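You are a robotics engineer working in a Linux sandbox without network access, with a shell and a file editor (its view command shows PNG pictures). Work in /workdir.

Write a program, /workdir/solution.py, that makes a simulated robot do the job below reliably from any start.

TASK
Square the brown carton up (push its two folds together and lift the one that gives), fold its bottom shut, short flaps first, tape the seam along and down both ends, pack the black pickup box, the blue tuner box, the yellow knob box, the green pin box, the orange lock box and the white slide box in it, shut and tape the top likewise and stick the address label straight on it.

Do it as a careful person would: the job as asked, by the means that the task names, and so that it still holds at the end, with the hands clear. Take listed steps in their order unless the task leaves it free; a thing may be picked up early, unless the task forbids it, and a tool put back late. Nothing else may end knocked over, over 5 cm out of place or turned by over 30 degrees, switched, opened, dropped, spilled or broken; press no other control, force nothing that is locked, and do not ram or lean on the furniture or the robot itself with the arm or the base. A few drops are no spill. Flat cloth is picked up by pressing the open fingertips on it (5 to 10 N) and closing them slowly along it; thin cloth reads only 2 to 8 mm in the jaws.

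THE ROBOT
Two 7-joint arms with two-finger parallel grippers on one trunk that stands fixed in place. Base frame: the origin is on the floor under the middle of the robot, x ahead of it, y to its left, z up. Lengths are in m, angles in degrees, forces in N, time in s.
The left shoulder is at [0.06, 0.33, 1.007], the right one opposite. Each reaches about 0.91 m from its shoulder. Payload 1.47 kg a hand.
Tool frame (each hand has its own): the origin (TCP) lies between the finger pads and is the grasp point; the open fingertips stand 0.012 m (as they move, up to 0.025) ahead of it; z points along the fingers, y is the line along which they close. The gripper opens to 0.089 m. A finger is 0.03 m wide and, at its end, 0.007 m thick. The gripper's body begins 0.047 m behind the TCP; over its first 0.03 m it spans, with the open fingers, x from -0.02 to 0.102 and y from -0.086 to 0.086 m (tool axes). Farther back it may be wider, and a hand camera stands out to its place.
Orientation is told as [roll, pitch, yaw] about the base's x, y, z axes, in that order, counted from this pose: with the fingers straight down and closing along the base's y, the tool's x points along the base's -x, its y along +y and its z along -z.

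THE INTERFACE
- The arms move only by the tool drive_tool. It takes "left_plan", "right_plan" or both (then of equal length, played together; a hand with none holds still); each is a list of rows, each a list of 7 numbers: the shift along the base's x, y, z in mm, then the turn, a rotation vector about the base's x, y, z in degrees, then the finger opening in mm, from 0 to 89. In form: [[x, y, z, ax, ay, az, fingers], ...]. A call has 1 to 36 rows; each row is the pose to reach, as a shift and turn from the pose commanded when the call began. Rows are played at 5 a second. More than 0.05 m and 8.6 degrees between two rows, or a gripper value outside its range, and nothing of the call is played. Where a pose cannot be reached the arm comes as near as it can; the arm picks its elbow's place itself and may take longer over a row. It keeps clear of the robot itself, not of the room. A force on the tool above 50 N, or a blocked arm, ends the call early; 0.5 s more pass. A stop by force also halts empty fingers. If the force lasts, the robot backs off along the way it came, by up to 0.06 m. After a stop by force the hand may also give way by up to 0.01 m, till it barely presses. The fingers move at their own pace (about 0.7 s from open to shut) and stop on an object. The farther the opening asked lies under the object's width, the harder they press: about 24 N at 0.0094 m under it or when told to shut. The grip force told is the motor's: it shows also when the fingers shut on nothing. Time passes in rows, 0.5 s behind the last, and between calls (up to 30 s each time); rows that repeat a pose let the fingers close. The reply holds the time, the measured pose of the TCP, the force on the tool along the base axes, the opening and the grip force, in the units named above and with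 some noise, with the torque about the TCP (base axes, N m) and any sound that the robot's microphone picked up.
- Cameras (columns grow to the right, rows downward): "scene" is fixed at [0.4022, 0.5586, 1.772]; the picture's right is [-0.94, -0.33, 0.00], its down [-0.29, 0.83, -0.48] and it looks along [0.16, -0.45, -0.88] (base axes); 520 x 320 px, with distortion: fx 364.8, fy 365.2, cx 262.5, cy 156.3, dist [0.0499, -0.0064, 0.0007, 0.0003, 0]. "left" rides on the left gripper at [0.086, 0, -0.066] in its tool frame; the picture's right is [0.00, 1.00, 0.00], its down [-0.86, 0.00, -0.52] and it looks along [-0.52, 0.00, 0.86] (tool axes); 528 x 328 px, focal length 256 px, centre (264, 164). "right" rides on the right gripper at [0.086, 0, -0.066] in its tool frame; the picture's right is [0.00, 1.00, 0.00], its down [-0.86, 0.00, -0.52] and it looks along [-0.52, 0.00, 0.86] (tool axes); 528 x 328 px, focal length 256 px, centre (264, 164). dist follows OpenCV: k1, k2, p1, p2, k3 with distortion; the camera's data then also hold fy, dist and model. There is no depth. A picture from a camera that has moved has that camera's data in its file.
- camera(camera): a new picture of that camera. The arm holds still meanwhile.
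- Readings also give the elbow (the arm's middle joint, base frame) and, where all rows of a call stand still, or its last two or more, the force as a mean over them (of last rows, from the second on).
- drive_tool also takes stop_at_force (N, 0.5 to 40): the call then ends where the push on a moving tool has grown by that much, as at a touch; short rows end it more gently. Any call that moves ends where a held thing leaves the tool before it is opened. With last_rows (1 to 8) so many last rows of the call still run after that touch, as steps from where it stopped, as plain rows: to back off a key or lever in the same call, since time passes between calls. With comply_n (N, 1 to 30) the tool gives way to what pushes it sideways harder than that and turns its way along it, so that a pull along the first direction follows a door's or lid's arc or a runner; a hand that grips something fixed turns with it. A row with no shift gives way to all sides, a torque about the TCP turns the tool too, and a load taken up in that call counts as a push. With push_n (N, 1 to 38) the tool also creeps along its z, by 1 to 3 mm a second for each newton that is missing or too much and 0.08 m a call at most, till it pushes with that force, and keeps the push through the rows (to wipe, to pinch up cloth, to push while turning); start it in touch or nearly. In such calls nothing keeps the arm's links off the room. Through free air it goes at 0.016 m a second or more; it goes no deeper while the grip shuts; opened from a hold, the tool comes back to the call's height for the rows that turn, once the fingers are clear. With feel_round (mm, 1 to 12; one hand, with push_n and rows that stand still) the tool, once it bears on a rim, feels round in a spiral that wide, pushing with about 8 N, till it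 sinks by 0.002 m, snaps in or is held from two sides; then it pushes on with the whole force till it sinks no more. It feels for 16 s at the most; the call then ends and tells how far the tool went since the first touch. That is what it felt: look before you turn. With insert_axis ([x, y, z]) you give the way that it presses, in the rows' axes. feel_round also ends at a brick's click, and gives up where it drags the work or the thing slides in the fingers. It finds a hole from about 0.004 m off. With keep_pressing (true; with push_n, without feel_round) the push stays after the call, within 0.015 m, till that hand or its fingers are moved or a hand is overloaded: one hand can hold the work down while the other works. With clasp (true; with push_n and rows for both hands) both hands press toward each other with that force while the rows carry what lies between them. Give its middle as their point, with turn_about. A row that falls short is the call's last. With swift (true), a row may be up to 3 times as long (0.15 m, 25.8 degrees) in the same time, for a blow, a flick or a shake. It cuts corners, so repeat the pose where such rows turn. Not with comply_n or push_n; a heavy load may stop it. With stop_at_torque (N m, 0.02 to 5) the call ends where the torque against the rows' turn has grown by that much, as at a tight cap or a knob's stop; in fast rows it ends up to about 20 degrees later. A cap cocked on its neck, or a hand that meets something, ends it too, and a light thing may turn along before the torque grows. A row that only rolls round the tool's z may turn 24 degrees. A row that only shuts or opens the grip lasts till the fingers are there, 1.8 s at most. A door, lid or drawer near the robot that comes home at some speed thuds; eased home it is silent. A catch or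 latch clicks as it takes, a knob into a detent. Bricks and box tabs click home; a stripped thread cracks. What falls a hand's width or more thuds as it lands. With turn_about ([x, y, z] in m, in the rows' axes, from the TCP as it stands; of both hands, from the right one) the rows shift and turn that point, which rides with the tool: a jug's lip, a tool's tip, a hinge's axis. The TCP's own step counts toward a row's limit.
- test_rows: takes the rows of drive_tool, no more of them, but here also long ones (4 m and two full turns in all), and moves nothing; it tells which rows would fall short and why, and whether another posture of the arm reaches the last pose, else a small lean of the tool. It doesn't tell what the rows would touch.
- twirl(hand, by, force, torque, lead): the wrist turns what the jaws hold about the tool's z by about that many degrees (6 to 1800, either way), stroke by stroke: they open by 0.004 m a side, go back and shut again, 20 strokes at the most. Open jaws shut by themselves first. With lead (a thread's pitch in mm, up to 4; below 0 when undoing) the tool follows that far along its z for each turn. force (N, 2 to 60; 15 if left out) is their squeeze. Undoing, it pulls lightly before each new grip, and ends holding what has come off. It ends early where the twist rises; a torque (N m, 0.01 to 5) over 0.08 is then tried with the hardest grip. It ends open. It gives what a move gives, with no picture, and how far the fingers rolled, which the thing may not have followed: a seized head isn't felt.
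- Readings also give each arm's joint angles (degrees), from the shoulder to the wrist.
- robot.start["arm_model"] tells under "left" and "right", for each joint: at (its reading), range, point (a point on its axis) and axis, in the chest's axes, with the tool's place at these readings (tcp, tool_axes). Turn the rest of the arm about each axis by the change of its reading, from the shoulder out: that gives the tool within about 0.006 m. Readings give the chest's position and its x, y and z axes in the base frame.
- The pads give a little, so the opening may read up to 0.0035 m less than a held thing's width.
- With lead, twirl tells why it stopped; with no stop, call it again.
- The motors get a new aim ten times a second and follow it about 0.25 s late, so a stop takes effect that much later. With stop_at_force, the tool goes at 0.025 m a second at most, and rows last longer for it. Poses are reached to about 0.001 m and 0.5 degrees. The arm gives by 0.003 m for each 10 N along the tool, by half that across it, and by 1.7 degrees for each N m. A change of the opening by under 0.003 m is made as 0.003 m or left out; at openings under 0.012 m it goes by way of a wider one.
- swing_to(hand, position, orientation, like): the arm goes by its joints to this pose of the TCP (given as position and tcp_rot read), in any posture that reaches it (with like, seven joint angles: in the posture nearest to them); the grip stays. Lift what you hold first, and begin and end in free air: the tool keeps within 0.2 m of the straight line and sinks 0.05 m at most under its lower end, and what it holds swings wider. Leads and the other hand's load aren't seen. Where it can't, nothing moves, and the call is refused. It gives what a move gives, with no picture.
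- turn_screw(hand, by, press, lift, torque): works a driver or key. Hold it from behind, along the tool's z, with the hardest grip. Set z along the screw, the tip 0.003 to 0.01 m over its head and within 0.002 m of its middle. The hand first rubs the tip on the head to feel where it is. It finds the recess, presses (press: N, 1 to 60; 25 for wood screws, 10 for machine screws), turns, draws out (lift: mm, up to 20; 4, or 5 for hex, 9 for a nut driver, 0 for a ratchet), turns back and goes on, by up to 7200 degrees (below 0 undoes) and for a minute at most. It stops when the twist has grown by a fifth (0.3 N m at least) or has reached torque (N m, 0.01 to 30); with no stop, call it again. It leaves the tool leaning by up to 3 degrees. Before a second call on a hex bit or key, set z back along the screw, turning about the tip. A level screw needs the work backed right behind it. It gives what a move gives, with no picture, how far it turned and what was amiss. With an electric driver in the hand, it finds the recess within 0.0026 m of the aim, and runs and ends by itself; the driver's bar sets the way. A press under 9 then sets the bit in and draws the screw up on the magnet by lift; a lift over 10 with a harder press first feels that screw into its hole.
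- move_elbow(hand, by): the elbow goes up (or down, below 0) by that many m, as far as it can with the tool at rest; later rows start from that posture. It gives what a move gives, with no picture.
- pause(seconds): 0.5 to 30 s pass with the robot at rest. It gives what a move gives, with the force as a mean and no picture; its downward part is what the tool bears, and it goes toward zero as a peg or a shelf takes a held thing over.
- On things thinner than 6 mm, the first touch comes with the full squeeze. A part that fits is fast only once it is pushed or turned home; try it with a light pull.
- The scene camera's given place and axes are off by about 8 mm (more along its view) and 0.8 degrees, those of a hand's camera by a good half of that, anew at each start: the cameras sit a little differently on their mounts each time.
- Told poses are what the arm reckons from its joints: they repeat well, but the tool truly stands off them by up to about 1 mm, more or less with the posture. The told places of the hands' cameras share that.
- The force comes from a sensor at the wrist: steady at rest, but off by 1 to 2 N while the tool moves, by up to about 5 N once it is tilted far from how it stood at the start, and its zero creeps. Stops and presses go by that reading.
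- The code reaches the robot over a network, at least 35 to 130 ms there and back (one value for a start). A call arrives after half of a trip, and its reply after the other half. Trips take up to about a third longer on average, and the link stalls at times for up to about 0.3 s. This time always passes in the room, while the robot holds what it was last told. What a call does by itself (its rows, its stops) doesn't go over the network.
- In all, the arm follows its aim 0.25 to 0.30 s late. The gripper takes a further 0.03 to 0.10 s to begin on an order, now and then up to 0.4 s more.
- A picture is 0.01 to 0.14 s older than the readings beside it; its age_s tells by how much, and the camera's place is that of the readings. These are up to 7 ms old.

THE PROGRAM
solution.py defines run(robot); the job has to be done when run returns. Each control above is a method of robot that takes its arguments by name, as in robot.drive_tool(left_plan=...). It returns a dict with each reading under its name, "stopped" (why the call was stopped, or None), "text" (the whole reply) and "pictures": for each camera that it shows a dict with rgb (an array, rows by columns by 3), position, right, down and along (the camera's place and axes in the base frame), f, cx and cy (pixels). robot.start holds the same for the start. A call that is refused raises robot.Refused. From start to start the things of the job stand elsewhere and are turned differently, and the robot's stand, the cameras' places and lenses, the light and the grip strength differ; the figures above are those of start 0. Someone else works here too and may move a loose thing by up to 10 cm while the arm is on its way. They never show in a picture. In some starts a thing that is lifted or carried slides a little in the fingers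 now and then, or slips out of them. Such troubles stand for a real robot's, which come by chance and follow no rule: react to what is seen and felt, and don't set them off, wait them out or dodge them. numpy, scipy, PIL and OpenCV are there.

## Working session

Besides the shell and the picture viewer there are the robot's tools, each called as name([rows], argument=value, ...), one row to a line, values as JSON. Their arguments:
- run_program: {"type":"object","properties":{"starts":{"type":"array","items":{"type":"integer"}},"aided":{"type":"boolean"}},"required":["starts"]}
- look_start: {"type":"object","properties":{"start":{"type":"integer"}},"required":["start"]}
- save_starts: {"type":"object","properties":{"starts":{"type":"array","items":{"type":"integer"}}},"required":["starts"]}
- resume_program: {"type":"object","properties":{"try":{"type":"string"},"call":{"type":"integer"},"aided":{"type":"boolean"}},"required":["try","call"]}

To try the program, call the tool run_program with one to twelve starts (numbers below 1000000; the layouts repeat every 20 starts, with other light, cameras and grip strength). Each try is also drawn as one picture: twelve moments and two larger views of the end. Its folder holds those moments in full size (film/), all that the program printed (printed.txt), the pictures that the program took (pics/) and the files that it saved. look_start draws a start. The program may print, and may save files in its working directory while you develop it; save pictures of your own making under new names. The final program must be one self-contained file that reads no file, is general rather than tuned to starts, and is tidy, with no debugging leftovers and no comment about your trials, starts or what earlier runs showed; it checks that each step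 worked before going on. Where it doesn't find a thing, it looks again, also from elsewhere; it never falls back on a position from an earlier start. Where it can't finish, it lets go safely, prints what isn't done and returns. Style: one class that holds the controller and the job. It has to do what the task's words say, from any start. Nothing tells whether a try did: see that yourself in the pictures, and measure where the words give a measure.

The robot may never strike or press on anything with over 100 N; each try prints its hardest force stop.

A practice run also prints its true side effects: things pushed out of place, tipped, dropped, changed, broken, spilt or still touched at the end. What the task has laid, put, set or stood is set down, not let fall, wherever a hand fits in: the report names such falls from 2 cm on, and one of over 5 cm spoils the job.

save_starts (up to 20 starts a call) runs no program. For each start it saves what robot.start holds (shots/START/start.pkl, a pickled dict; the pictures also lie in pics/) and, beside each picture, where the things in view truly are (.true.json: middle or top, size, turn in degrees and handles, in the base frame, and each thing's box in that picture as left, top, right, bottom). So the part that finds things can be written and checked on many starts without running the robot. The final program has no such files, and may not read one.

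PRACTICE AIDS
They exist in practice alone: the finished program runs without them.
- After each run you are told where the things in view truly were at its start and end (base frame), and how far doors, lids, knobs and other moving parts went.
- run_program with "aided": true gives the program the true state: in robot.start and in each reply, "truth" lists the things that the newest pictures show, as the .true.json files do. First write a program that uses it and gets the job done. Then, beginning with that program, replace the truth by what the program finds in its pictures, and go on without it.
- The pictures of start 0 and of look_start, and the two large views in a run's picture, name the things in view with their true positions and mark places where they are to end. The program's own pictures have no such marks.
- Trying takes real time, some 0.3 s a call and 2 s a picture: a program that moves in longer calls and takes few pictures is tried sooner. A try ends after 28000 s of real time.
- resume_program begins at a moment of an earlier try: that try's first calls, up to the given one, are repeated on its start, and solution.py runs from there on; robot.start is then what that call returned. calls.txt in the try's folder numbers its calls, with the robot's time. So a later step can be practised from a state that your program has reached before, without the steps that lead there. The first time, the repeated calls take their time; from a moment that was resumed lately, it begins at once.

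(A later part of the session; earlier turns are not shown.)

```bash
cd /workdir && cat sight.py
```

```text
from core import *
from scipy.optimize import least_squares

CAMERAS = (*HANDS, 'scene')
BLURS = 5, 2.5, 1.2, 0.5
NO_SLABS = np.zeros((0, 3)), np.zeros((0, 3, 3)), np.zeros((0, 3))


def develop(data, camera, arms):
    """A picture as a pinhole camera would take it, with its edges, and a mask of what the arms leave clear."""
    rgb, f, centre = np.ascontiguousarray(data['rgb']), data['f'], vec(data['cx'], data['cy'])
    if 'dist' in data:
        given, wanted = (np.array([[f, 0, centre[0]], [0, fy, centre[1]], [0, 0, 1]]) for fy in (data['fy'], f))
        rgb = cv2.undistort(rgb, given, np.array(data['dist']), None, wanted)
    place, axes = vec(*data['position']), np.column_stack([data['right'], data['down'], data['along']])
    picture = dict(camera=camera, rgb=rgb, f=f, centre=centre - 0.5, told=(place, axes), place=place, axes=axes)
    rays = sight_rays(picture, np.dstack(np.meshgrid(np.arange(rgb.shape[1]), np.arange(rgb.shape[0]))))
    clear = np.pad(np.ones(np.subtract(rgb.shape[:2], 12), bool), 6)
    for ball in arms:
        distance, radius = np.linalg.norm(ball[:3] - place), ball[3] + (0.02 if camera == 'scene' else 0.007)
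        if distance > 2 * radius:
            clear &= rays @ (ball[:3] - place) < math.sqrt(distance ** 2 - radius ** 2)
    picture.update(clear=clear, edges=edge_fields(rgb, clear))
    return picture


def edge_fields(rgb, clear):
    """For each blur, how plainly an edge runs through each pixel, as a complex number of twice its normal's angle."""
    red, green, blue = cv2.split(np.log(cv2.GaussianBlur(np.float32(rgb), (0, 0), 0.7) + 12))
    slopes = [cv2.Sobel(plane, -1, 1, 0, scale=1 / 8) + 1j * cv2.Sobel(plane, -1, 0, 1, scale=1 / 8)
              for plane in ((red + green + blue) / 3, 1.5 * (red - green), blue - green)]
    around = cv2.GaussianBlur(sum(abs(slope) ** 2 for slope in slopes), (0, 0), 2)
    field = sum(slope ** 2 for slope in slopes) / (around + 0.008 ** 2) * clear
    field = np.float32(np.dstack([field.real, field.imag]))
    return {blur: cv2.GaussianBlur(field, (0, 0), blur) * math.hypot(0.8, blur) / 2 for blur in BLURS}


def sight_rays(picture, pixels):
    flat = (pixels - picture['centre']) / picture['f']
    return unit(np.concatenate([flat, np.ones_like(flat[..., :1])], -1)) @ picture['axes'].T


def project(picture, points):
    local = (points - picture['place']) @ picture['axes']
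    return picture['centre'] + picture['f'] * local[..., :2] / np.maximum(local[..., 2:], 0.01)


def mount(picture, error):
    """Corrects the camera's told place and axes by a shift and a turn in its own axes."""
    place, axes = picture['told']
    picture.update(place=place + axes @ error[:3], axes=axes @ Rotation.from_rotvec(error[3:]).as_matrix())


def crossing(a, b, pixels_a, pixels_b):
    """Where the pixels' rays from two pictures come nearest, and by how many pixels they miss each other."""
    ray_a, ray_b, base = sight_rays(a, pixels_a), sight_rays(b, pixels_b), b['place'] - a['place']
    normal = np.cross(ray_a, ray_b)
    far_a, far_b = ((np.cross(base, ray) * normal).sum(1) / (normal ** 2).sum(1) for ray in (ray_b, ray_a))
    points = (a['place'] + far_a[:, None] * ray_a + b['place'] + far_b[:, None] * ray_b) / 2
    return points, unit(normal) @ base / np.hypot(far_a / a['f'], far_b / b['f'])


def mount_errors(pictures):
    """How each camera sits on its mount: such that rays to the same speck meet, those to the table's on the table."""
    sift, specks, pairs = cv2.SIFT_create(contrastThreshold=0.008, enable_precise_upscale=True), [], []
    for picture in pictures:
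        keys, looks = sift.detectAndCompute(cv2.cvtColor(picture['rgb'], cv2.COLOR_RGB2GRAY), np.uint8(picture['clear']))
        specks.append((np.array([key.pt for key in keys]), np.sqrt(looks / looks.sum(1, keepdims=True))))
    for i, j in zip(*np.triu_indices(len(pictures), 1)):
        likeness = specks[i][1] @ specks[j][1].T
        second, best = np.sqrt(np.maximum(2 - 2 * np.partition(likeness, -2)[:, -2:], 0)).T
        found = best < 0.8 * second
        pairs.append((pictures[i], pictures[j], specks[i][0][found], specks[j][0][likeness.argmax(1)[found]]))
    wooden = np.concatenate([sample(cv2.blur(coloured(a, 'wood'), (11, 11)), np.vstack([pixels, (0, 0)])[None])[0, :-1] > 0.9 for a, _, pixels, _ in pairs])
    spread = np.repeat([0.004, 0.007] * 2 + [0.008, 0.012], 3)

    def crossings(errors):
        for picture in pictures:
            mount(picture, (errors * spread).reshape(3, 6)[CAMERAS.index(picture['camera'])])
        return (np.concatenate(parts) for parts in zip(*(crossing(*pair) for pair in pairs)))

    def misfit(errors):
        points, miss = crossings(errors)
        return np.concatenate([miss[good] / 0.5, (points[on_table, 2] - TABLE) / 0.002, 0.5 * errors])

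    errors = np.zeros(18)
    for most, flat in ((10, 0), (3, 0), (1.5, 0.005), (1.2, 0.004)):
        points, miss = crossings(errors)
        good = (abs(miss) < most) & (abs(points[:, 2] - TABLE) < 0.3)
        on_table = good & wooden & (abs(points[:, 2] - TABLE) < flat)
        errors = least_squares(misfit, errors, loss='soft_l1', ftol=1e-4).x
    return dict(zip(CAMERAS, (errors * spread).reshape(3, 6)))


def sample(image, pixels):
    """The image's values at pixels given as n x m x 2."""
    return cv2.remap(image, np.float32(pixels), None, cv2.INTER_LINEAR)


def slab_edges(halves, spacing):
    """Points along the edges of slabs: for each its slab, and in that slab's axes its place and its piece of edge."""
    found = []
    for slab, half in enumerate(halves):
        for axis, length in enumerate(half):
            count = round(2 * length / spacing)
            for corner in CORNERS[CORNERS[:, axis] > 0] * half:
                piece = np.eye(3)[axis] * 2 * length / max(count, 1)
                found += [(slab, corner - (k + 0.5) * piece, piece) for k in range(count)]
    return [np.array(part) for part in zip(*found)]


def hidden(picture, points, slabs):
    """Which of the points lie behind one of the slabs."""
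    centres, axes, halves = slabs
    eye = np.einsum('si,sij->sj', picture['place'] - centres, axes)[:, None]
    ways = (points - picture['place']) @ axes + 1e-9
    cuts = [(side * np.maximum(halves[:, None] - 0.0004, 0) - eye) / ways for side in (-1, 1)]
    enter, leave = np.minimum(*cuts).max(2), np.maximum(*cuts).min(2)
    return ((enter < leave) & (enter < 0.998) & (leave > 0)).any(0)


def in_view(picture, points, slabs):
    """Which of the points (n x m x 3) the picture shows, clear of the arms and the slabs."""
    clear = sample(np.uint8(picture['clear']), project(picture, points)) > 0
    return clear & ~hidden(picture, points.reshape(-1, 3), slabs).reshape(clear.shape)


def edge_match(model, edges, pictures, states, blur, others):
    """For each state, how much of the pictures' edges lies along the model's, as a share of what the first state shows."""
    centres, axes, halves = model(states)
    slab, places, pieces = edges
    points, steps = (np.concatenate([part[slab == k] @ axes[:, k].transpose(0, 2, 1) for k in range(len(halves))], 1)
                     for part in (places, pieces))
    points += centres[:, slab]
    slabs = [np.concatenate(pair) for pair in zip((centres[0], axes[0], halves), others)]
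    total, length = np.zeros(len(states)), 50
    for picture in pictures:
        seen = ~hidden(picture, points[0], slabs)
        if seen.any():
            pixels = project(picture, points[:, seen])
            run = (project(picture, points[:, seen] + steps[:, seen]) - pixels) @ [1, 1j]
            field = sample(picture['edges'][blur], pixels) @ [1, -1j]
            total -= (field * run ** 2 / (abs(run) + 1e-6)).real.sum(1)
            length += abs(run[0]) @ sample(np.uint8(picture['clear']), pixels[:1])[0]
    return total / length


# The carton: half sizes between the middles of its walls and outside, and heights from the middle of its walls.
HALF_LENGTH, HALF_WIDTH, CARD = 0.1072, 0.0717, 0.0035
OUTER = vec(0.109, 0.0735)
SHORT_HINGE, LONG_HINGE, FLAP, SHUT = 0.042, 0.046, 0.070, 0.0475
OPEN = LONG_HINGE + FLAP
STATE = dict(place=slice(0, 2), heading=2, shear=3, short=slice(4, 6), long=slice(6, 8), lying=8, taped=9)
CORNERS = np.array([(x, y, z) for x in (-1, 1) for y in (-1, 1) for z in (-1, 1)])


def carton_slabs(states):
    """The carton as slabs (centres, axes, half sizes): four walls, four loose flaps and the four at its other end.

    A state holds x, y, heading, the angle between its walls, the loose flaps' angles (left, right, front, back),
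    whether it lies and whether the other end is taped. The loose flaps are on top or, if it lies, toward the robot."""
    lying, taped = states[0, 8:]
    shear, along, across = states[:, 3:4], level(states[:, 2]), level(states[:, 2] + 90)
    back, out = (Z + 0 * along, -across) if lying else (across, Z + 0 * along)
    side = cosd(shear) * along + sind(shear) * back
    height = CARD + (HALF_WIDTH - CARD / 2) * sind(shear) if lying else np.full_like(shear, SHUT if taped else OPEN)
    middle = np.hstack([states[:, :2], TABLE + height])
    walls, loose, others = [], [], []
    for k in range(4):
        sign, short = k % 2 * 2 - 1, k < 2
        length, toward = (side, along) if short else (along, side)
        normal = sign * np.cross(length, out) * (1 if short else -1)
        reach, half = (HALF_LENGTH, HALF_WIDTH) if short else (HALF_WIDTH, HALF_LENGTH)
        centre, hinge = middle + sign * (reach - CARD / 2) * toward + CARD / 2 * normal, SHORT_HINGE if short else LONG_HINGE
        walls.append((centre, np.stack([length, out, normal], -1), (half - CARD / 2, hinge, CARD / 2)))
        for slabs, end, fold in ((loose, out, states[:, 4 + k, None]), (others, -out, 90 * taped)):
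            flap = cosd(fold) * end - sind(fold) * normal
            slabs.append((centre + hinge * end + FLAP / 2 * flap, np.stack([length, flap, np.cross(length, flap)], -1),
                          (half - CARD, FLAP / 2, CARD / 2)))
    centres, axes, halves = zip(*walls, *loose, *others)
    return np.stack(centres, 1), np.stack(axes, 1), np.array(halves)


def fit(model, pictures, guess, spread, others=NO_SLABS, edges=None, draws=1, leads=4):
    """How well the model's edges match at best within about spread of the guess, and in which state.

    The first four numbers of a state are searched together, the rest one by one."""
    halves, random, body = model(guess[None])[2], np.random.default_rng(0), np.arange(len(guess)) < 4
    edges = edges or slab_edges(halves, halves.max() / 7)
    near = np.where(body, spread / draws ** (1 / 3), spread)

    def ranked(state, reach, count, blur):
        states = state + reach * np.vstack([0 * state, random.uniform(-1, 1, (count, len(state)))])
        match = np.concatenate([edge_match(model, edges, pictures, np.vstack([state, part]), blur, others)[1:]
                                for part in np.array_split(states, 1 + count // 1000)])
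        match -= 0.004 * (((states - guess) / (spread + 1e-9)) ** 2).sum(1)
        return states[np.argsort(-match)]

    def refined(state, rounds):
        for blur, share, single in rounds:
            for reach in np.diag(spread)[~body & (spread > 0)]:
                state = ranked(state, single * reach, 30, blur)[0]
            state = ranked(state, share * near * body, 200, blur)[0]
        return state

    states, found = ranked(guess, spread * body, 1500 * draws, BLURS[0]), []
    while len(found) < leads and len(states):
        found.append(refined(states[0], [(BLURS[0], 0.3, 1), (BLURS[1], 0.15, 1), (BLURS[2], 0.08, 0.3)]))
        states = states[(abs(states - states[0]) > 0.4 * near + 1e-9).any(1)]
    state = max(found, key=lambda state: edge_match(model, edges, pictures, state[None], BLURS[2], others)[0])
    state = refined(state, [(BLURS[2], 0.06, 1), (BLURS[3], 0.03, 0.1), (BLURS[3], 0.012, 0.04)])
    return edge_match(model, edges, pictures, state[None], BLURS[2], others)[0], state


WOOD = vec(170, 135, 95)


def wood_colour(pictures):
    """The colour of the bench in a camera's pictures, which tells its cast and the light."""
    grid = np.dstack(np.meshgrid(np.linspace(0.35, 0.8, 60), np.linspace(-0.65, 0.4, 120), TABLE))
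    colours = np.vstack([np.float32(sample(picture['rgb'], pixels)[sample(np.uint8(picture['clear']), pixels) > 0])
                         for picture in pictures for pixels in [project(picture, grid)]])
    red, green, blue = colours.T
    return np.median(colours[(red > 1.15 * green) & (red < 1.7 * green) & (green > 1.25 * blue) & (green < 2.3 * blue) & (red > 70)], 0)


# Ranges of hue, saturation and value, once the light's cast is taken out. Glossy black may shine grey.
COLOURS = {'black': [((0, 0, 0), (360, 1, 0.13)), ((0, 0, 0), (360, 0.4, 0.33)), ((0, 0, 0), (360, 0.16, 0.55))],
           'blue': [((195, 0.2, 0.1), (245, 1, 9))], 'yellow': [((40, 0.42, 0.25), (60, 1, 9))],
           'green': [((95, 0.18, 0.1), (175, 1, 9))], 'orange': [((10, 0.5, 0.25), (27, 1, 9))],
           'white': [((0, 0, 0.45), (360, 0.22, 9))], 'red': [((0, 0.35, 0.15), (10, 1, 9)), ((340, 0.35, 0.15), (360, 1, 9))],
           'wood': [((24, 0.25, 0.2), (42, 0.65, 9))]}


def coloured(picture, colour):
    hsv = cv2.cvtColor(np.float32(cv2.GaussianBlur(picture['rgb'], (0, 0), 0.6) / picture['wood'] * WOOD / 255), cv2.COLOR_RGB2HSV)
    return np.float32(np.any([((hsv >= low) & (hsv <= high)).all(2) for low, high in COLOURS[colour]], 0))


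def colour_share(pictures, colour, points, others):
    """For points (n x m x 3), the share of the pictures that show them in which they have that colour."""
    seen = np.array([in_view(picture, points, others) for picture in pictures])
    votes = np.array([sample(coloured(picture, colour), project(picture, points)) for picture in pictures])
    return np.float32((seen * votes).sum(0) / (seen.sum(0) + 0.3))


def colour_spots(pictures, colour, ground, half, middle, reach, others):
    """The likeliest places of a level patch of that colour and those half sizes, within reach of a point at its height."""
    step = 0.004
    grid = middle + np.dstack(np.meshgrid(*(np.arange(-size, size, step) for size in reach), 0))
    patch, around = (colour_share(pictures, name, grid, others) for name in (colour, ground))
    too_large = cv2.morphologyEx(cv2.medianBlur(patch, 5), cv2.MORPH_OPEN, np.ones((25, 25)))
    window, best, spots = step * np.dstack(np.meshgrid(*[np.arange(-20, 21)] * 2, 0)), 0, []
    for heading in range(0, 180, 15):
        outside = (abs(window @ turn(Z, heading)) - half)[..., :2].max(2)
        inner, ring = (part / part.sum() for part in (outside < 0, (outside > 0.004) & (outside < 0.024)))
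        own, beside = (cv2.filter2D(share, -1, kernel, borderType=cv2.BORDER_CONSTANT)
                       for share, kernel in ((patch - too_large, inner - ring), (around + too_large, ring)))
        best = np.maximum(best, own * (0.3 + beside))
    while len(spots) < 4 and best.max() > max(0.1, 0.5 * spots[0][0] if spots else 0):
        k = np.unravel_index(best.argmax(), best.shape)
        spots.append((best[k], grid[k]))
        best[np.linalg.norm(grid - grid[k], axis=2) < 1.5 * half.max()] = 0
    return spots


def rigid_slabs(centres, halves, states):
    """Slabs of a level thing; a state holds its x, y, heading and z."""
    axes = np.stack([level(states[:, 2]), level(states[:, 2] + 90), np.tile(Z, (len(states), 1))], -1)
    return states[:, None, [0, 1, 3]] + np.array(centres) @ axes.transpose(0, 2, 1), axes[:, None].repeat(len(halves), 1), np.array(halves)
```

```bash
cd /workdir && cat eyes.py && cat shadow.py && cat mkres.py
```

```text
from sight import *

# Each box: its size, the side that the fingers span, its place in the carton (along, across), the height
# of what it stands on there, and where and how tilted the hand holds it so as to pass between the flaps.
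BOXES = {
    'black': ((0.080, 0.045, 0.032), 1, (-0.031, -0.024), 0.006, 0.004, 5),
    'blue': ((0.075, 0.045, 0.030), 1, (0.031, -0.024), 0.006, 0.004, 5),
    'yellow': ((0.052, 0.042, 0.026), 0, (0.0, 0.043), 0.004, -0.005, 26),
    'green': ((0.052, 0.036, 0.022), 0, (0.0, 0.001), 0.039, 0.0, 10),
    'orange': ((0.050, 0.040, 0.026), 0, (0.0, -0.043), 0.039, 0.004, 4),
    'white': ((0.068, 0.030, 0.030), 0, (0.0, 0.044), 0.030, 0.0, 20),
}
LABEL_HALF, FEEDER_TOP = vec(0.03, 0.038, 0.0002), TABLE + 0.0816

# The tape gun, in its own axes: x toward its nose and z along its roller.
GUN_HEIGHT = TABLE + 0.029
HANDLE, HANDLE_HALF, HUB = vec(-0.0875, -0.018, 0.002), vec(0.0647, 0.0103, 0.0135), vec(0.0363, 0.0093, 0.023)
GUN_HELD_AT, GUN_HELD_AXES = vec(-0.054, -0.0173, 0), frame(vec(sind(46), 0, -cosd(46)), X)


def ring_edges(centre, radius, count, span=360):
    angles = 180 + ((np.arange(count) + 0.5) / count - 0.5) * span
    return np.zeros(count, int), centre - HANDLE + radius * level(angles), math.radians(span) * radius / count * level(angles + 90)


GUN_EDGES = [np.concatenate(parts) for parts in zip(
    slab_edges([HANDLE_HALF], 0.008), ring_edges(HUB, 0.0367, 30), ring_edges(HUB + 0.004 * Z, 0.0142, 16), ring_edges(HUB, 0.0537, 40),
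    ring_edges(HUB * [1, 1, -1], 0.0539, 16, 100), ring_edges(vec(0.1407, -0.051, 0.027), 0.0115, 10))]


def gun_seats(states):
    """Where the TCP and the tool's axes are in the gun, for slides along x, y and z and a turn between the pads."""
    return GUN_HELD_AT + states[:, :3], spin(1, np.radians(states[:, 3])) @ GUN_HELD_AXES


def held_gun_slabs(pose, states):
    at, axes = gun_seats(states)
    axes = pose[1] @ axes.transpose(0, 2, 1)
    return pose[0] + np.einsum('nij,nj->ni', axes, HANDLE - at)[:, None], axes[:, None], HANDLE_HALF[None]


def carton_spread(state, place, heading, shear, flaps):
    """How far each number of a carton's state may be off. A flat carton's folds move little, taped flaps not at all."""
    loose = 0.2 if state[3] < 10 else 1
    return vec(place, place, heading, loose * shear, *[loose * flaps * (state[4:8] != 90).any()] * 4, 0, 0)


def top_points(block, count=12):
    centre, heading, half = block
    return centre + (half * np.dstack(np.meshgrid(*[np.linspace(-0.9, 0.9, count)] * 2, 1))) @ turn(Z, heading).T


def apart(block, other):
    """The room between a small block and another one."""
    return block_gap(np.pad(top_points(block, 5).reshape(-1, 3), ((0, 0), (0, 1))), other)


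def corners(centres, axes, halves):
    return centres[:, None] + (CORNERS * halves[:, None]) @ axes.transpose(0, 2, 1)


def bounding_block(points, heading):
    local = points.reshape(-1, 3) @ turn(Z, heading)
    return turn(Z, heading) @ (local.max(0) + local.min(0)) / 2, heading, np.ptp(local, axis=0) / 2


def carton_block(state):
    centres, axes, halves = carton_slabs(state[None])
    return bounding_block(corners(centres[0], axes[0], halves), state[2])


class Eyes(Core):

    # ------------------------------------------------------------ looking

    def pictures(self, *cameras):
        arms = np.vstack([self.body(hand)[0] for hand in HANDS])
        pictures = [develop(self.robot.camera(camera=camera)['pictures'][camera], camera, arms) for camera in cameras]
        return self.corrected(pictures) if self.cameras else pictures

    def corrected(self, pictures):
        for picture in pictures:
            error, picture['wood'] = self.cameras[picture['camera']]
            mount(picture, error)
        return pictures

    def calibrate(self, pictures):
        """Learns each camera's colour cast and how it sits on its mount."""
        woods = {camera: wood_colour([picture for picture in pictures if picture['camera'] == camera]) for camera in CAMERAS}
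        for picture in pictures:
            picture['wood'] = woods[picture['camera']]
        self.cameras = {camera: (error, woods[camera]) for camera, error in mount_errors(pictures).items()}
        return self.corrected(pictures)

    def look(self, target, distance=0.36, hands=HANDS, other_way=0):
        """Pictures of the target from the hands' cameras and the scene's."""
        def path(hand, option):
            swing, elevation, roll = option
            return [view_pose(target, distance, heading_of(target - SHOULDER[hand]) + SIDE[hand] * swing, elevation, roll)]

        hands = [hand for hand in hands if hand not in self.busy]
        ways = np.roll([(25, 50), (0, 50), (25, 65), (0, 80), (0, 65), (-20, 55)], -3 * other_way, 0)
        self.enter(path, {hand: [(*way, roll) for way in ways for roll in (0, 90, -90, 180)] for hand in hands})
        return self.pictures(*hands, 'scene')

    def survey_pictures(self):
        """Pictures of the whole bench from five sides with each hand."""
        pictures = []
        for azimuth, elevation, roll in ((0, 80, -60), (35, 62, 60), (0, 60, 0), (-60, 65, 0), (-35, 60, 100)):
            def path(hand, _):
                target = vec(0.56, 0.08 if hand == 'left' else -0.33, TABLE)
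                return [view_pose(target, 0.48, -SIDE[hand] * azimuth, elevation, -SIDE[hand] * roll)]

            self.enter(path, {hand: [0] for hand in HANDS})
            pictures += self.pictures(*HANDS)
        return pictures + self.pictures('scene')

    def search(self, name, find, target, hands=HANDS):
        """What find(pictures, reach) tells, first from near the target, then from other sides and farther around it."""
        for other_way, (distance, reach) in enumerate(((0.36, 0.14), (0.45, 0.25), (None, 0.5))):
            found = find(self.look(target, distance, hands, other_way) if distance else self.survey_pictures(), reach)
            if found is not None:
                return found
        raise RuntimeError(f'{name} is nowhere to be seen')

    def boxes(self):
        """The boxes that are still on the table."""
        return [name for name in BOXES if name in self.blocks]

    def in_the_way(self, but=None):
        """The slabs of the things that may hide another."""
        slabs = [NO_SLABS] + [(centre[None], turn(Z, heading)[None], half[None]) for name, (centre, heading, half) in self.blocks.items()
                              if name in BOXES and name != but]
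        if but != 'carton' and 'carton' in self.blocks:
            slabs.append(self.panels)
        return [np.concatenate(parts) for parts in zip(*slabs)]

    # ------------------------------------------------------------ finding

    def block_fits(self, pictures, colour, ground, half, middle, reach, others):
        """Where a coloured block of these half sizes may be, within reach of a point at its height: colour, match, block."""
        found = []
        for share, spot in colour_spots(pictures, colour, ground, half, middle + 0.4 * half[2] * Z, reach, others):
            for heading in (0, 60, 120):
                match, state = fit(functools.partial(rigid_slabs, [0 * Z], [half]), pictures, vec(*spot[:2], heading, middle[2]),
                                   vec(0.014, 0.014, 35, 0), others, leads=2)
                found.append((share, match, (state[[0, 1, 3]], wrap(state[2], 180), half)))
        return found

    def likeliest(self, found):
        share, match, block = max(found, key=lambda one: math.sqrt(one[0]) * one[1], default=(0, 0, None))
        self.scores = share, match
        return block if match > 0.33 else None

    def find_label(self, pictures, middle, reach, ground='black'):
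        return self.likeliest(self.block_fits(pictures, 'white', ground, LABEL_HALF, middle, reach, NO_SLABS))

    def find_box(self, name, pictures, middle, reach):
        """Centre, heading and half sizes of a box; after a fall, it may lie on any of its faces."""
        size, found = vec(*BOXES[name][0]), []
        for half in (size[list(order)] / 2 for order in ((0, 1, 2), (0, 2, 1), (1, 2, 0))[:3 if name in self.fallen else 1]):
            found += self.block_fits(pictures, name, 'wood', half, at_height(middle, TABLE + half[2]), reach, self.in_the_way(name))
        return self.likeliest(found)

    def watch_boxes(self, pictures):
        """Finds the boxes again at whose places the pictures show the bare table."""
        for name in self.boxes():
            own, bare = (colour_share(pictures, colour, top_points(self.blocks[name]), self.in_the_way(name)).mean() for colour in (name, 'wood'))
            if bare > own + 0.3:
                self.blocks[name] = self.find_box(name, pictures, self.blocks[name][0], (0.15, 0.15)) or self.blocks[name]

    def box_is_at(self, name, pictures, block, slack):
        """Whether the pictures show the box within slack of there."""
        centre, heading, half = block
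        others = self.in_the_way(name)
        share = colour_share(pictures, name, top_points(block), others).mean()
        match, state = fit(functools.partial(rigid_slabs, [0 * Z], [half]), pictures, vec(*centre[:2], heading, centre[2]),
                           vec(2 * slack, 2 * slack, 20, 0), others, leads=2)
        self.scores = share, match, 1000 * math.dist(state[:2], centre[:2]), state[2] - heading
        return share > 0.1 and match > 0.25 and math.dist(state[:2], centre[:2]) < slack and abs(state[2] - heading) < 1500 * slack

    def find_gun(self, pictures, middle, reach):
        """Centre and heading of the tape gun, sought by its red hub."""
        others, found = self.in_the_way(), [(0, None)]
        for _, spot in colour_spots(pictures, 'red', 'wood', vec(0.033, 0.033, 0), at_height(middle, GUN_HEIGHT + HUB[2]), reach, others):
            found.append(fit(functools.partial(rigid_slabs, [HANDLE - HUB], [HANDLE_HALF]), pictures, vec(*spot[:2], 0, spot[2]),
                             vec(0.008, 0.008, 180, 0), others, GUN_EDGES, draws=4, leads=8))
        match, state = max(found, key=lambda one: one[0])
        self.scores = match,
        return (state[[0, 1, 3]] - turn(Z, state[2]) @ HUB, wrap(state[2])) if match > 0.45 else None

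    def refind_gun(self):
        """Centre and heading of the tape gun below the right hand, if it still lies about where it was."""
        (x, y, z), heading = self.gun
        match, state = fit(functools.partial(rigid_slabs, [HANDLE], [HANDLE_HALF]), self.pictures('right'), vec(x, y, heading, z),
                           vec(0.008, 0.008, 4, 0), NO_SLABS, GUN_EDGES, leads=2)
        self.scores = match,
        return (state[[0, 1, 3]], state[2]) if match > 0.45 else None

    def find_gun_seat(self):
        """How the gun sits in the right hand."""
        pictures = self.pictures('right')
        for guess in (-0.01, -0.06):
            match, slide = fit(functools.partial(held_gun_slabs, self.measured('right')), pictures, vec(guess, 0, 0.003, 0),
                               vec(0.03, 0.002, 0.014, 14), NO_SLABS, GUN_EDGES, draws=3, leads=6)
            self.scores = match,
            if match > 0.45:
                return slide
        return None

    def find_carton(self, pictures, guesses, reach):
        """The carton's state, first tried near the guesses, then up to reach from them."""
        found = []
        for place, heading, draws, enough in ((0.035, 10, 1, 0.42), (min(reach, 0.2), 35, 14, 0.3)):
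            found += [fit(carton_slabs, pictures, guess, carton_spread(guess, place, heading, 15, 30), self.in_the_way('carton'),
                          draws=draws, leads=4 + draws // 3) for guess in guesses]
            match, state = max(found, key=lambda one: one[0])
            self.scores = match, draws, *[one[0] for one in found if len(found) > 1]
            if match > enough:
                return state
        return None

    def carton_is_there(self):
        """Whether the carton matches the pictures about as well where it was last seen as anywhere near."""
        pictures = self.pictures(*CAMERAS)
        (here, _), (near, state) = (fit(carton_slabs, pictures, self.state, carton_spread(self.state, place, heading, 6, 8),
                                        self.in_the_way('carton'), leads=2) for place, heading in ((0.002, 1), (0.02, 6)))
        self.scores = here, near, *(1000 * (state - self.state)[:2]), *(state - self.state)[2:4]
        return here > max(0.2, 0.8 * near)
"""Dev harness: runs the job on its own vision, logs it against the truth (if aided) and dumps the pictures."""
import sys,pickle,time,traceback,builtins; sys.path.insert(0,'/workdir')
from job import *
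from dev import Dev,BOXNAMES
import eyes
np.set_printoptions(linewidth=200,suppress=True)
class Tap:
    def __init__(s,robot): s.r=robot; s.start=robot.start; s.Refused=robot.Refused; s.n=0; s.raw=[]; s.trace=open('trace.pkl','wb')
    def __getattr__(s,k):
        def f(**a):
            s.n+=1
            try: r=getattr(s.r,k)(**a)
            except s.Refused as e: pickle.dump((s.n,k,a,str(e)),s.trace); raise
            pickle.dump((s.n,k,a,{q:v for q,v in r.items() if q not in('pictures','truth')}),s.trace); s.trace.flush()
            if k=='camera': s.raw.append(r)
            return r
        return f
class Shadow(Dev,Job):
    quiet=False; dump=0; known={}
    def insist(s,what,step):
        names=[w for w,_ in s.steps()]; s.k=names.index(what,getattr(s,'k',-1)+1) if what in names else 99
        s.say('STEP',s.k,what); pickle.dump((s.robot.n,{k:v for k,v in s.__dict__.items() if k not in('robot','reply','lastP','lastpics','infos')}),open(f'snap{s.k:02}.pkl','wb'))
        if s.k<99 and s.k>=getattr(s,'last_step',99): raise KeyboardInterrupt
        ok=Job.insist(s,what,step)
        if not ok: s.gave_up=what
        return ok
    def end_views(s,tag):
        path=lambda h,o:[view_pose(s.on_carton(SIDE[h]*.08,0,.02),o[0],s.heading+90+SIDE[h]*o[1],o[2],o[3])]
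        s.enter(path,{h:[(d,a,e,r) for d,a,e in ((.22,70,35),(.22,55,45),(.2,45,50)) for r in (0,90,-90,180)] for h in HANDS})
        for p in s.pictures(*HANDS): cv2.imwrite(f"view_{tag}_{p['camera']}.png",p['rgb'][:,:,::-1])
        T=s.truth_of(s.lastpics); s.say('label z',T.get('address label',{}).get('centre'),'flaps',[round(t['now']) for n,t in T.items() if 'flap' in n])
    def lay_on_side(s):
        if not s.lying and not getattr(s,'viewed',0): s.viewed=1; s.end_views('bottom')
        Job.lay_on_side(s)
    def finish(s):
        if not hasattr(s,'gave_up'): s.end_views('top')
        Job.finish(s)
    def recover(s): s.mishaps=getattr(s,'mishaps',0)+1; s.say('RECOVER'); Job.recover(s)
    def refind_gun(s):
        r=Job.refind_gun(s); return s.report('regun',s.lastpics,r,s.true(s.lastpics,'red tape gun'),360)
    def carton_is_there(s):
        ok=Job.carton_is_there(s); P=s.lastpics; t,res=s.true_carton(P,s.state); s.keep('there',P,true=t)
        s.say('BAD'*(not ok),f'd{s.dump} there',ok,np.round(s.scores,2),'' if t is None else f'true off {((t-s.state)[:8]*[1000,1000,1,1,1,1,1,1]).round().astype(int)}'); return ok
    def say(s,*a): print(f"#{s.robot.n} t={s.reply['clock']:.0f}",*a,flush=True)
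    def pictures(s,*cams):
        arms=np.vstack([s.body(h)[0] for h in HANDS]); s.robot.raw=[]; P=Job.pictures(s,*cams)
        for p,r in zip(P,s.robot.raw):
            d=r['pictures'][p['camera']]; p['truth']={t['name']:t for t in r.get('truth',[])}
            p['raw']=dict({k:v for k,v in d.items() if k!='rgb'},camera=p['camera'],arms=arms,truth=p['truth'],png=cv2.imencode('.png',d['rgb'])[1])
        s.lastpics=P; return P
    def truth_of(s,P):
        T={}
        for p in P: T.update(p['truth'])
        s.known={**s.known,**T}; return T
    def keep(s,kind,P,**info):
        if getattr(s,'lastP',None) is not P: s.dump+=1; s.lastP=P; s.infos=[]
        s.infos.append(dict(kind=kind,blocks=dict(s.blocks),panels=getattr(s,'panels',None),state=getattr(s,'state',None),**info))
        pickle.dump(dict(clock=s.reply['clock'],infos=s.infos,cameras=s.cameras,pictures=[p['raw'] for p in P]),open(f'look{s.dump:03}.pkl','wb'))
    def report(s,what,P,r,t,period,**info):
        s.keep(what.split()[0],P,true=t,found=r,**info)
        err='NONE' if r is None else '' if t is None else f"err {(1000*(r[0]-t[0])).round(1)} {wrap(r[1]-t[1],period):.1f}"
        bad=r is None or (t is not None and (np.linalg.norm(r[0]-t[0])>.005 or abs(wrap(r[1]-t[1],period))>4))
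        s.say('BAD'*int(bad),f'd{s.dump}',what,np.round(s.scores,2),err,'' if r is None else f'at {r[0][:2].round(3)} {r[1]:.0f}'); return r
    def true(s,P,name,turned=0):
        t=s.truth_of(P).get(name)
        if t and t.get('tilt',0)>4: s.say('TILTED',name,t['tilt'])
        return t and (vec(*t['centre']),t['yaw']+turned)
    def find_label(s,P,*a): return s.report('label',P,Job.find_label(s,P,*a),s.true(P,'address label',90),180,args=a)
    def find_gun(s,P,*a): return s.report('gun',P,Job.find_gun(s,P,*a),s.true(P,'red tape gun'),360,args=a)
    def find_box(s,n,P,*a): return s.report('box '+n,P,Job.find_box(s,n,P,*a),s.true(P,BOXNAMES[n]),180,name=n,args=a)
    def box_is_at(s,n,P,block,slack):
        ok=Job.box_is_at(s,n,P,block,slack); s.report(f'is_at {n} {ok}'+' BAD'*(not ok),P,block,s.true(P,BOXNAMES[n]),180,name=n,args=(block,slack)); return ok
    def find_gun_seat(s):
        r=Job.find_gun_seat(s); P=s.lastpics; t=s.truth_of(P).get('red tape gun'); p,R,_=s.measured('right'); s.keep('seat',P,true=t,pose=s.measured('right'))
        if r is not None: at,ax=gun_seats(r[None])
        s.say('BAD'*(r is None),f'd{s.dump} seat',np.round(s.scores,2),r is not None and (r*[1000,1000,1000,1]).round(1),'w',s.width('right'),t and r is not None and f"err {(1000*(-ax[0].T@at[0]-R.T@(vec(*t['centre'])-p))).round(1)}"); return r
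    def true_carton(s,P,st):
        r=[s.true_carton1(P,st,k) for k in (0,1)]; return min(r,key=lambda r:r[1]+(abs(wrap(r[0][2]-st[2]))>90)*99 if r[0] is not None else 0)
    def true_carton1(s,P,st,turned):
        T=s.truth_of(P); swap=st[9]; end='top' if swap else 'bottom'; other='bottom' if swap else 'top'
        W=['left','right','back','front'] if swap else ['left','right','front','back']
        if turned: W=[W[1],W[0],W[3],W[2]]
        names=[f'brown carton {w} wall'.replace(' front wall','') for w in W]+[f'brown carton {w} {e} flap' for e in (end,other) for w in W]
        seen=[k for k,n in enumerate(names) if n in T]; st=st.copy()
        if len(seen)<2: return None,0
        for k in range(4):
            if names[4+k] in T: st[4+k]=T[names[4+k]]['now']
        for w,f in (('left',1),('right',1),('back',-1)):
            if f'brown carton {w} wall' in T:
                a=T[f'brown carton {w} wall']['now']; a=a if f>0 else 180-a; st[3]=180-a if swap else a
        r=least_squares(lambda v:(carton_slabs(vec(*v,*st[3:])[None])[0][0][seen]-[T[names[k]]['centre'] for k in seen]).ravel(),st[:3],x_scale=[.01,.01,1]); st[:3]=r.x
        return st,1000*abs(r.fun).max()
    def find_carton(s,P,guesses,reach):
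        r=Job.find_carton(s,P,guesses,reach); t,res=s.true_carton(P,guesses[-1] if r is None else r); k=vec(1000,1000,1,1,1,1,1,1,1,1)
        s.keep('carton',P,true=t,found=r,args=(guesses,reach))
        bad=r is None or res>8 or (t is not None and (abs(r-t)*k>[4,4,2,4,12,12,12,12,1,1]).any())
        s.say('BAD'*int(bad),f'd{s.dump} carton',np.round(s.scores,2),'NONE' if r is None else (r*k).round().astype(int),'' if t is None else f"err {((r-t)*k)[:8].round().astype(int) if r is not None else (t*k).round()}",f'resid {res:.0f}'*int(res>4)); return r
def main(robot,cls=Shadow,job=lambda s:s.run()):
    out=sys.stdout; sys.stdout=open('log.txt','w',buffering=1); s=cls(Tap(robot)); t=time.time()
    try: job(s); end='gave up at '+s.gave_up if hasattr(s,'gave_up') else 'finished'
    except KeyboardInterrupt: end='paused'
    except Exception as e: traceback.print_exc(file=sys.stdout); end=f'FAILED {e!r}'
    s.say(end); sys.stdout=out; print(end,f"mishaps {getattr(s,'mishaps',0)} call {s.robot.n} t={s.reply['clock']:.0f} real {time.time()-t:.0f} cpu {time.process_time():.0f}")

def resume(robot,snap,last=99,cls=Shadow):
    def job(s):
        n,d=pickle.load(open(snap,'rb')); k=d['k']; [d.pop(x,0) for x in ('last_step','gave_up','mishaps')]; s.__dict__.update(d); s.k=k-1; s.robot.n+=n; s.last_step=last; s.run(k)
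    main(robot,cls,job)
"""python mkres.py RUNDIR STEP [LAST]: writes a solution.py that resumes at that step; prints the call."""
import sys,pickle,glob; sys.path.insert(0,'/workdir')
d=glob.glob(f'/workdir/runs/{sys.argv[1]}*')[0]; f=f'{d}/snap{int(sys.argv[2]):02}.pkl'
open('/workdir/solution.py','w').write(f"import sys; sys.path.insert(0,'/workdir')\nimport shadow\ndef run(robot): shadow.resume(robot,{f!r},{(sys.argv[3:]+[99])[0]})\n")
print(d[9:],'call',pickle.load(open(f,'rb'))[0])
```

```bash
cd /workdir && ls runs/093_start41 | head -30; ls runs/093_start41/*.png; grep -a -n 'STEP\|Could\|RECOVER' runs/093_start51/log.txt | tail -14 | cut -c1-200; grep -a -A14 'STEP 13' runs/093_start51/log.txt | cut -c1-220
```

```text
calls.txt
film
film.png
log.txt
look001.pkl
look002.pkl
look003.pkl
look004.pkl
look005.pkl
look006.pkl
look007.pkl
look008.pkl
look009.pkl
look010.pkl
look011.pkl
look012.pkl
look013.pkl
look014.pkl
look015.pkl
look016.pkl
look017.pkl
look018.pkl
look019.pkl
look020.pkl
look021.pkl
look022.pkl
look023.pkl
look024.pkl
look025.pkl
look026.pkl
runs/093_start41/film.png
107:#445 t=704 STEP 12 set it upright
114:#482 t=764 STEP 13 spread its flaps
117:#495 t=784 RECOVER
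120:Could not spread its flaps: a long flap is still in the way
121:#505 t=795 RECOVER
126:#523 t=820 RECOVER
129:Could not spread its flaps: a long flap is still in the way
130:#533 t=831 RECOVER
135:#552 t=859 RECOVER
139:Could not spread its flaps: a long flap is still in the way
140:#561 t=869 RECOVER
146:#578 t=895 RECOVER
149:Could not spread its flaps: a long flap is still in the way
151:#588 t=906 STEP 99 clear the hands
#482 t=764 STEP 13 spread its flaps
   bend_long_flaps: [(-0.03, 40.0, 1.0), (-0.03, 25.0, -1.0)] cost 1.7 L 0.7 R 0.8 gap 45
#493 t=778  d41 there True [ 0.45  0.47 -1.43 -3.13 -0.37 -0.64] true off [-2 -2  0 -1 -1  2  3 -1]
#495 t=784 RECOVER
   look: [(25, 50, -90), (25, 50, -90)] cost 1.0 L 0.6 R 0.4 gap 245
#505 t=795  d42 carton [0.56 1.  ] [ 590 -264  -58   93   -1    0  -31   -2    0    1] err [ 0 -2  0  0 -1  0  0 -1] 
Could not spread its flaps: a long flap is still in the way
#505 t=795 RECOVER
   look: [(25, 50, -90), (25, 50, -90)] cost 0.9 L 0.6 R 0.3 gap 244
#513 t=805  d43 carton [0.51 1.  ] [ 590 -264  -58   94    0    2  -31   -3    0    1] err [ 0 -1 -1  1  0  2  1 -2] 
   bend_long_flaps: [(-0.03, 40.0, 1.0), (-0.03, 25.0, -1.0)] cost 1.2 L 0.5 R 0.5 gap 47
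#521 t=814  d44 there True [ 0.49  0.49  1.03  0.13  0.38 -0.1 ] true off [ 0  1  1 -1  0 -2 -1  2]
#523 t=820 RECOVER
   look: [(25, 50, -90), (25, 50, -90)] cost 0.9 L 0.5 R 0.4 gap 244
#533 t=831  d45 carton [0.54 1.  ] [ 620 -232  -53   93   -1    1  -36   -2    0    1] err [ 0 -1  0  1 -1  1  0 -1] 
```

```bash
cd /workdir && grep -a -A60 'STEP 21' runs/093_start48/log.txt | cut -c1-200 | grep -av 'there True' | head -60; grep -a -A20 'STEP 24' runs/093_start44/log.txt | cut -c1-200
```

```text
#838 t=1320 STEP 21 fold the long top flaps
   bend_long_flaps: [(-0.03, 30.0, 1.0), (-0.03, 35.0, -1.0)] cost 1.8 L 0.3 R 1.1 gap 33
#850 t=1341 RECOVER
   look: [(25, 50, -90), (25, 50, 180)] cost 1.0 L 0.5 R 0.5 gap 170
#863 t=1356  d78 carton [0.58 1.  ] [ 576 -197  -62   90   88   88  -27    5    0    1] err [-1  1  0  1  4  1  0  1] 
   fold_short_flaps: [(21, 0, 1), (21, 0, 1)] cost 1.1 L 0.4 R 0.6 gap 48
   look: [(25, 50, 90), (25, 50, 180)] cost 1.0 L 0.5 R 0.5 gap 243
#890 t=1402  d80 carton [0.53 1.  ] [ 576 -197  -62   90   93   88  -27    5    0    1] err [ 0  1  0  1  5  0 -1  0] 
Could not fold the long top flaps: a long flap still stands up
#890 t=1402 RECOVER
   look: [(25, 50, 90), (25, 50, 180)] cost 0.7 L 0.3 R 0.3 gap 243
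#897 t=1409  d81 carton [0.52 1.  ] [ 576 -197  -62   91   94   88  -24    4    0    1] err [-1  1  0  1  6  1  2  0] 
   bend_long_flaps: [(-0.03, 30.0, 1.0), (-0.03, 35.0, 1.0)] cost 1.8 L 0.6 R 0.9 gap 33
   look: [(25, 50, -90), (25, 50, 180)] cost 0.9 L 0.5 R 0.4 gap 168
#923 t=1447  d83 carton [0.63 1.  ] [ 584 -194  -63   90   87   88   46   49    0    1] err [ 0  1  0  0 -2  0  1  1] 
#923 t=1447 STEP 22 tape the top from one end
   look: [(25, 50, 90)] cost 0.2 L 0.0 R 0.2 gap 298
#929 t=1454  d84 gun [0.73] err [0.8 2.2 0. ] -0.2 at [ 0.655 -0.476] -1
   tape_half: [(30, 1), 0] cost 2.3 L 0.4 R 1.8 gap 55
#947 t=1477  d86 regun [0.83] err [0.7 2.5 0. ] -0.6 at [ 0.655 -0.476] -2
#952 t=1489  d87 seat [0.72] [ 0.7 -0.7 -0.8 -0.2] w 22.0 err [-0.4  0.4  0.3]
[123,18 d14 5N**] [123,42 d14 5N*] rips 4
[79,64 d7 8N*] [55,64 d7 7N*] [32,64 d7 7N*] [8,64 d7 8N*] [-15,64 d7 8N*] rips 5
   flaps push [0. 0. 0.]
#968 t=1512 STEP 23 put the tape gun back
#970 t=1514  d88 seat [0.66] [ 0.6 -1.  -0.8 -0.1] w 22.0 err [ 0.2 -0.3 -0.5]
   text: ['heard: snap']
#972 t=1516  d89 seat [0.69] [ 0.8 -1.3 -1.5 -0.2] w 22.0 err [ 0.5  0.3 -0.2]
#974 t=1521  d90 seat [0.71] [-5.2 -0.3 -0.6 -0.4] w 22.0 err [0.1 0.5 0.3]
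   look: [(25, 50, 90)] cost 0.4 L 0.0 R 0.4 gap 250
#987 t=1543  d91 gun [0.73]  at [ 0.654 -0.473] -1
   look: [(25, 50, 90), (25, 50, 90)] cost 0.9 L 0.5 R 0.4 gap 252
#997 t=1554  d92 carton [0.56 1.  ] [ 584 -194  -63   91   90   90   90   90    0    1] err [1 0 0 1 0 0 0 0] 
#997 t=1554 STEP 24 give the carton a quarter turn
   turn_carton: [(-25, 35, 90), (-45, 25, 0)] cost 1.1 L 0.6 R 0.5 gap 178
   look: [(25, 50, 90), (25, 50, 180)] cost 0.8 L 0.4 R 0.4 gap 243
#1017 t=1589  d94 carton [0.61 1.  ] [ 583 -194   28   90   90   90   90   90    0    1] err [1 1 0 0 0 0 0 0] 
#1017 t=1589 STEP 25 give the carton a quarter turn
   turn_carton: [(-25, 35, 90), (-45, 25, 0)] cost 1.0 L 0.7 R 0.3 gap 219
   look: [(25, 50, 90), (25, 50, 180)] cost 0.8 L 0.4 R 0.4 gap 243
#1037 t=1624  d96 carton [ 0.56 14.    0.2   0.56] [ 652 -172  -93   93   90   90   90   90    0    1] err [ 0  0 -1  3  0  0  0  0] 
Could not give the carton a quarter turn: the carton has not turned
#1037 t=1624 RECOVER
   look: [(25, 50, 90), (25, 50, 90)] cost 0.6 L 0.3 R 0.3 gap 244
#1045 t=1636  d97 carton [0.53 1.  ] [ 652 -171  -93   92   90   90   90   90    0    1] err [ 0  1 -1  3  0  0  0  0] 
   turn_carton: [(-45, 25, 180), (-45, 25, 0)] cost 0.9 L 0.6 R 0.3 gap 191
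   look: [(25, 50, 90), (25, 50, 90)] cost 0.8 L 0.4 R 0.4 gap 244
#1067 t=1668  d99 carton [ 0.5  14.    0.17  0.5 ] [ 644 -130  -92   92   90   90   90   90    0    1] err [ 1  0 -1  2  0  0  0  0] 
Could not give the carton a quarter turn: the carton has not turned
#1067 t=1668 RECOVER
   text: ['left hand out of reach, approached as far as the arm can: row 7 (row 7: the arm is stretched; short by 0.008 m and 0.0 degrees)']
   look: [(25, 50, 90), (25, 50, 90)] cost 0.6 L 0.4 R 0.2 gap 248
#1076 t=1681  d100 carton [0.55 1.  ] [ 644 -127  -91   89   90   90   90   90    0    1] err [0 3 0 0 0 0 0 0] 
   turn_carton: [(-45, 25, 180), (-45, 25, 0)] cost 0.9 L 0.5 R 0.4 gap 195
#798 t=1293 STEP 24 give the carton a quarter turn
   turn_carton: [(-25, 35, 90), (-45, 25, 180)] cost 1.1 L 0.6 R 0.5 gap 171
#805 t=1301  d72 there True [ 0.45  0.44 -0.04 -1.2  -0.38  0.85] true off [-1 -2  0  0  0  0  0  0]
   look: [(25, 50, 90), (25, 65, -90)] cost 1.0 L 0.4 R 0.6 gap 258
#818 t=1329  d73 carton [0.52 1.  ] [ 460 -295   17   91   90   90   90   90    0    1] err [2 2 1 0 0 0 0 0] 
#818 t=1329 STEP 25 give the carton a quarter turn
   turn_carton: [(-25, 35, 90), (-25, 35, 180)] cost 1.4 L 0.7 R 0.7 gap 211
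#825 t=1336  d74 there True [ 0.43  0.41 -0.27  0.74  0.05 -0.32] true off [-2 -2 -1  0  0  0  0  0]
   look: [(25, 50, 90), (25, 65, -90)] cost 1.0 L 0.4 R 0.6 gap 258
#839 t=1365  d75 carton [ 0.5  14.    0.13  0.5 ] [ 533 -266 -109   94   90   90   90   90    0    1] err [2 4 0 2 0 0 0 0] 
Could not give the carton a quarter turn: the carton has not turned
#839 t=1365 RECOVER
   look: [(25, 50, 90), (25, 50, -90)] cost 0.6 L 0.3 R 0.3 gap 298
#846 t=1376  d76 carton [0.49 1.  ] [ 532 -268 -109   91   90   90   90   90    0    1] err [1 2 0 0 0 0 0 0] 
   turn_carton: [(-45, 25, 180), (-45, 25, 90)] cost 1.1 L 0.5 R 0.6 gap 186
#856 t=1388  d77 there True [ 0.34  0.36 -0.73 -0.76 -0.82  0.79] true off [-1 -2  0  0  0  0  0  0]
   look: [(25, 50, 90), (25, 50, 180)] cost 0.8 L 0.4 R 0.5 gap 242
#869 t=1409  d78 carton [ 0.54 14.    0.16  0.54] [ 540 -288 -109   91   90   90   90   90    0    1] err [2 2 0 0 0 0 0 0] 
Could not give the carton a quarter turn: the carton has not turned
#869 t=1409 RECOVER
   look: [(25, 50, 90), (25, 50, 180)] cost 0.6 L 0.4 R 0.2 gap 239
```

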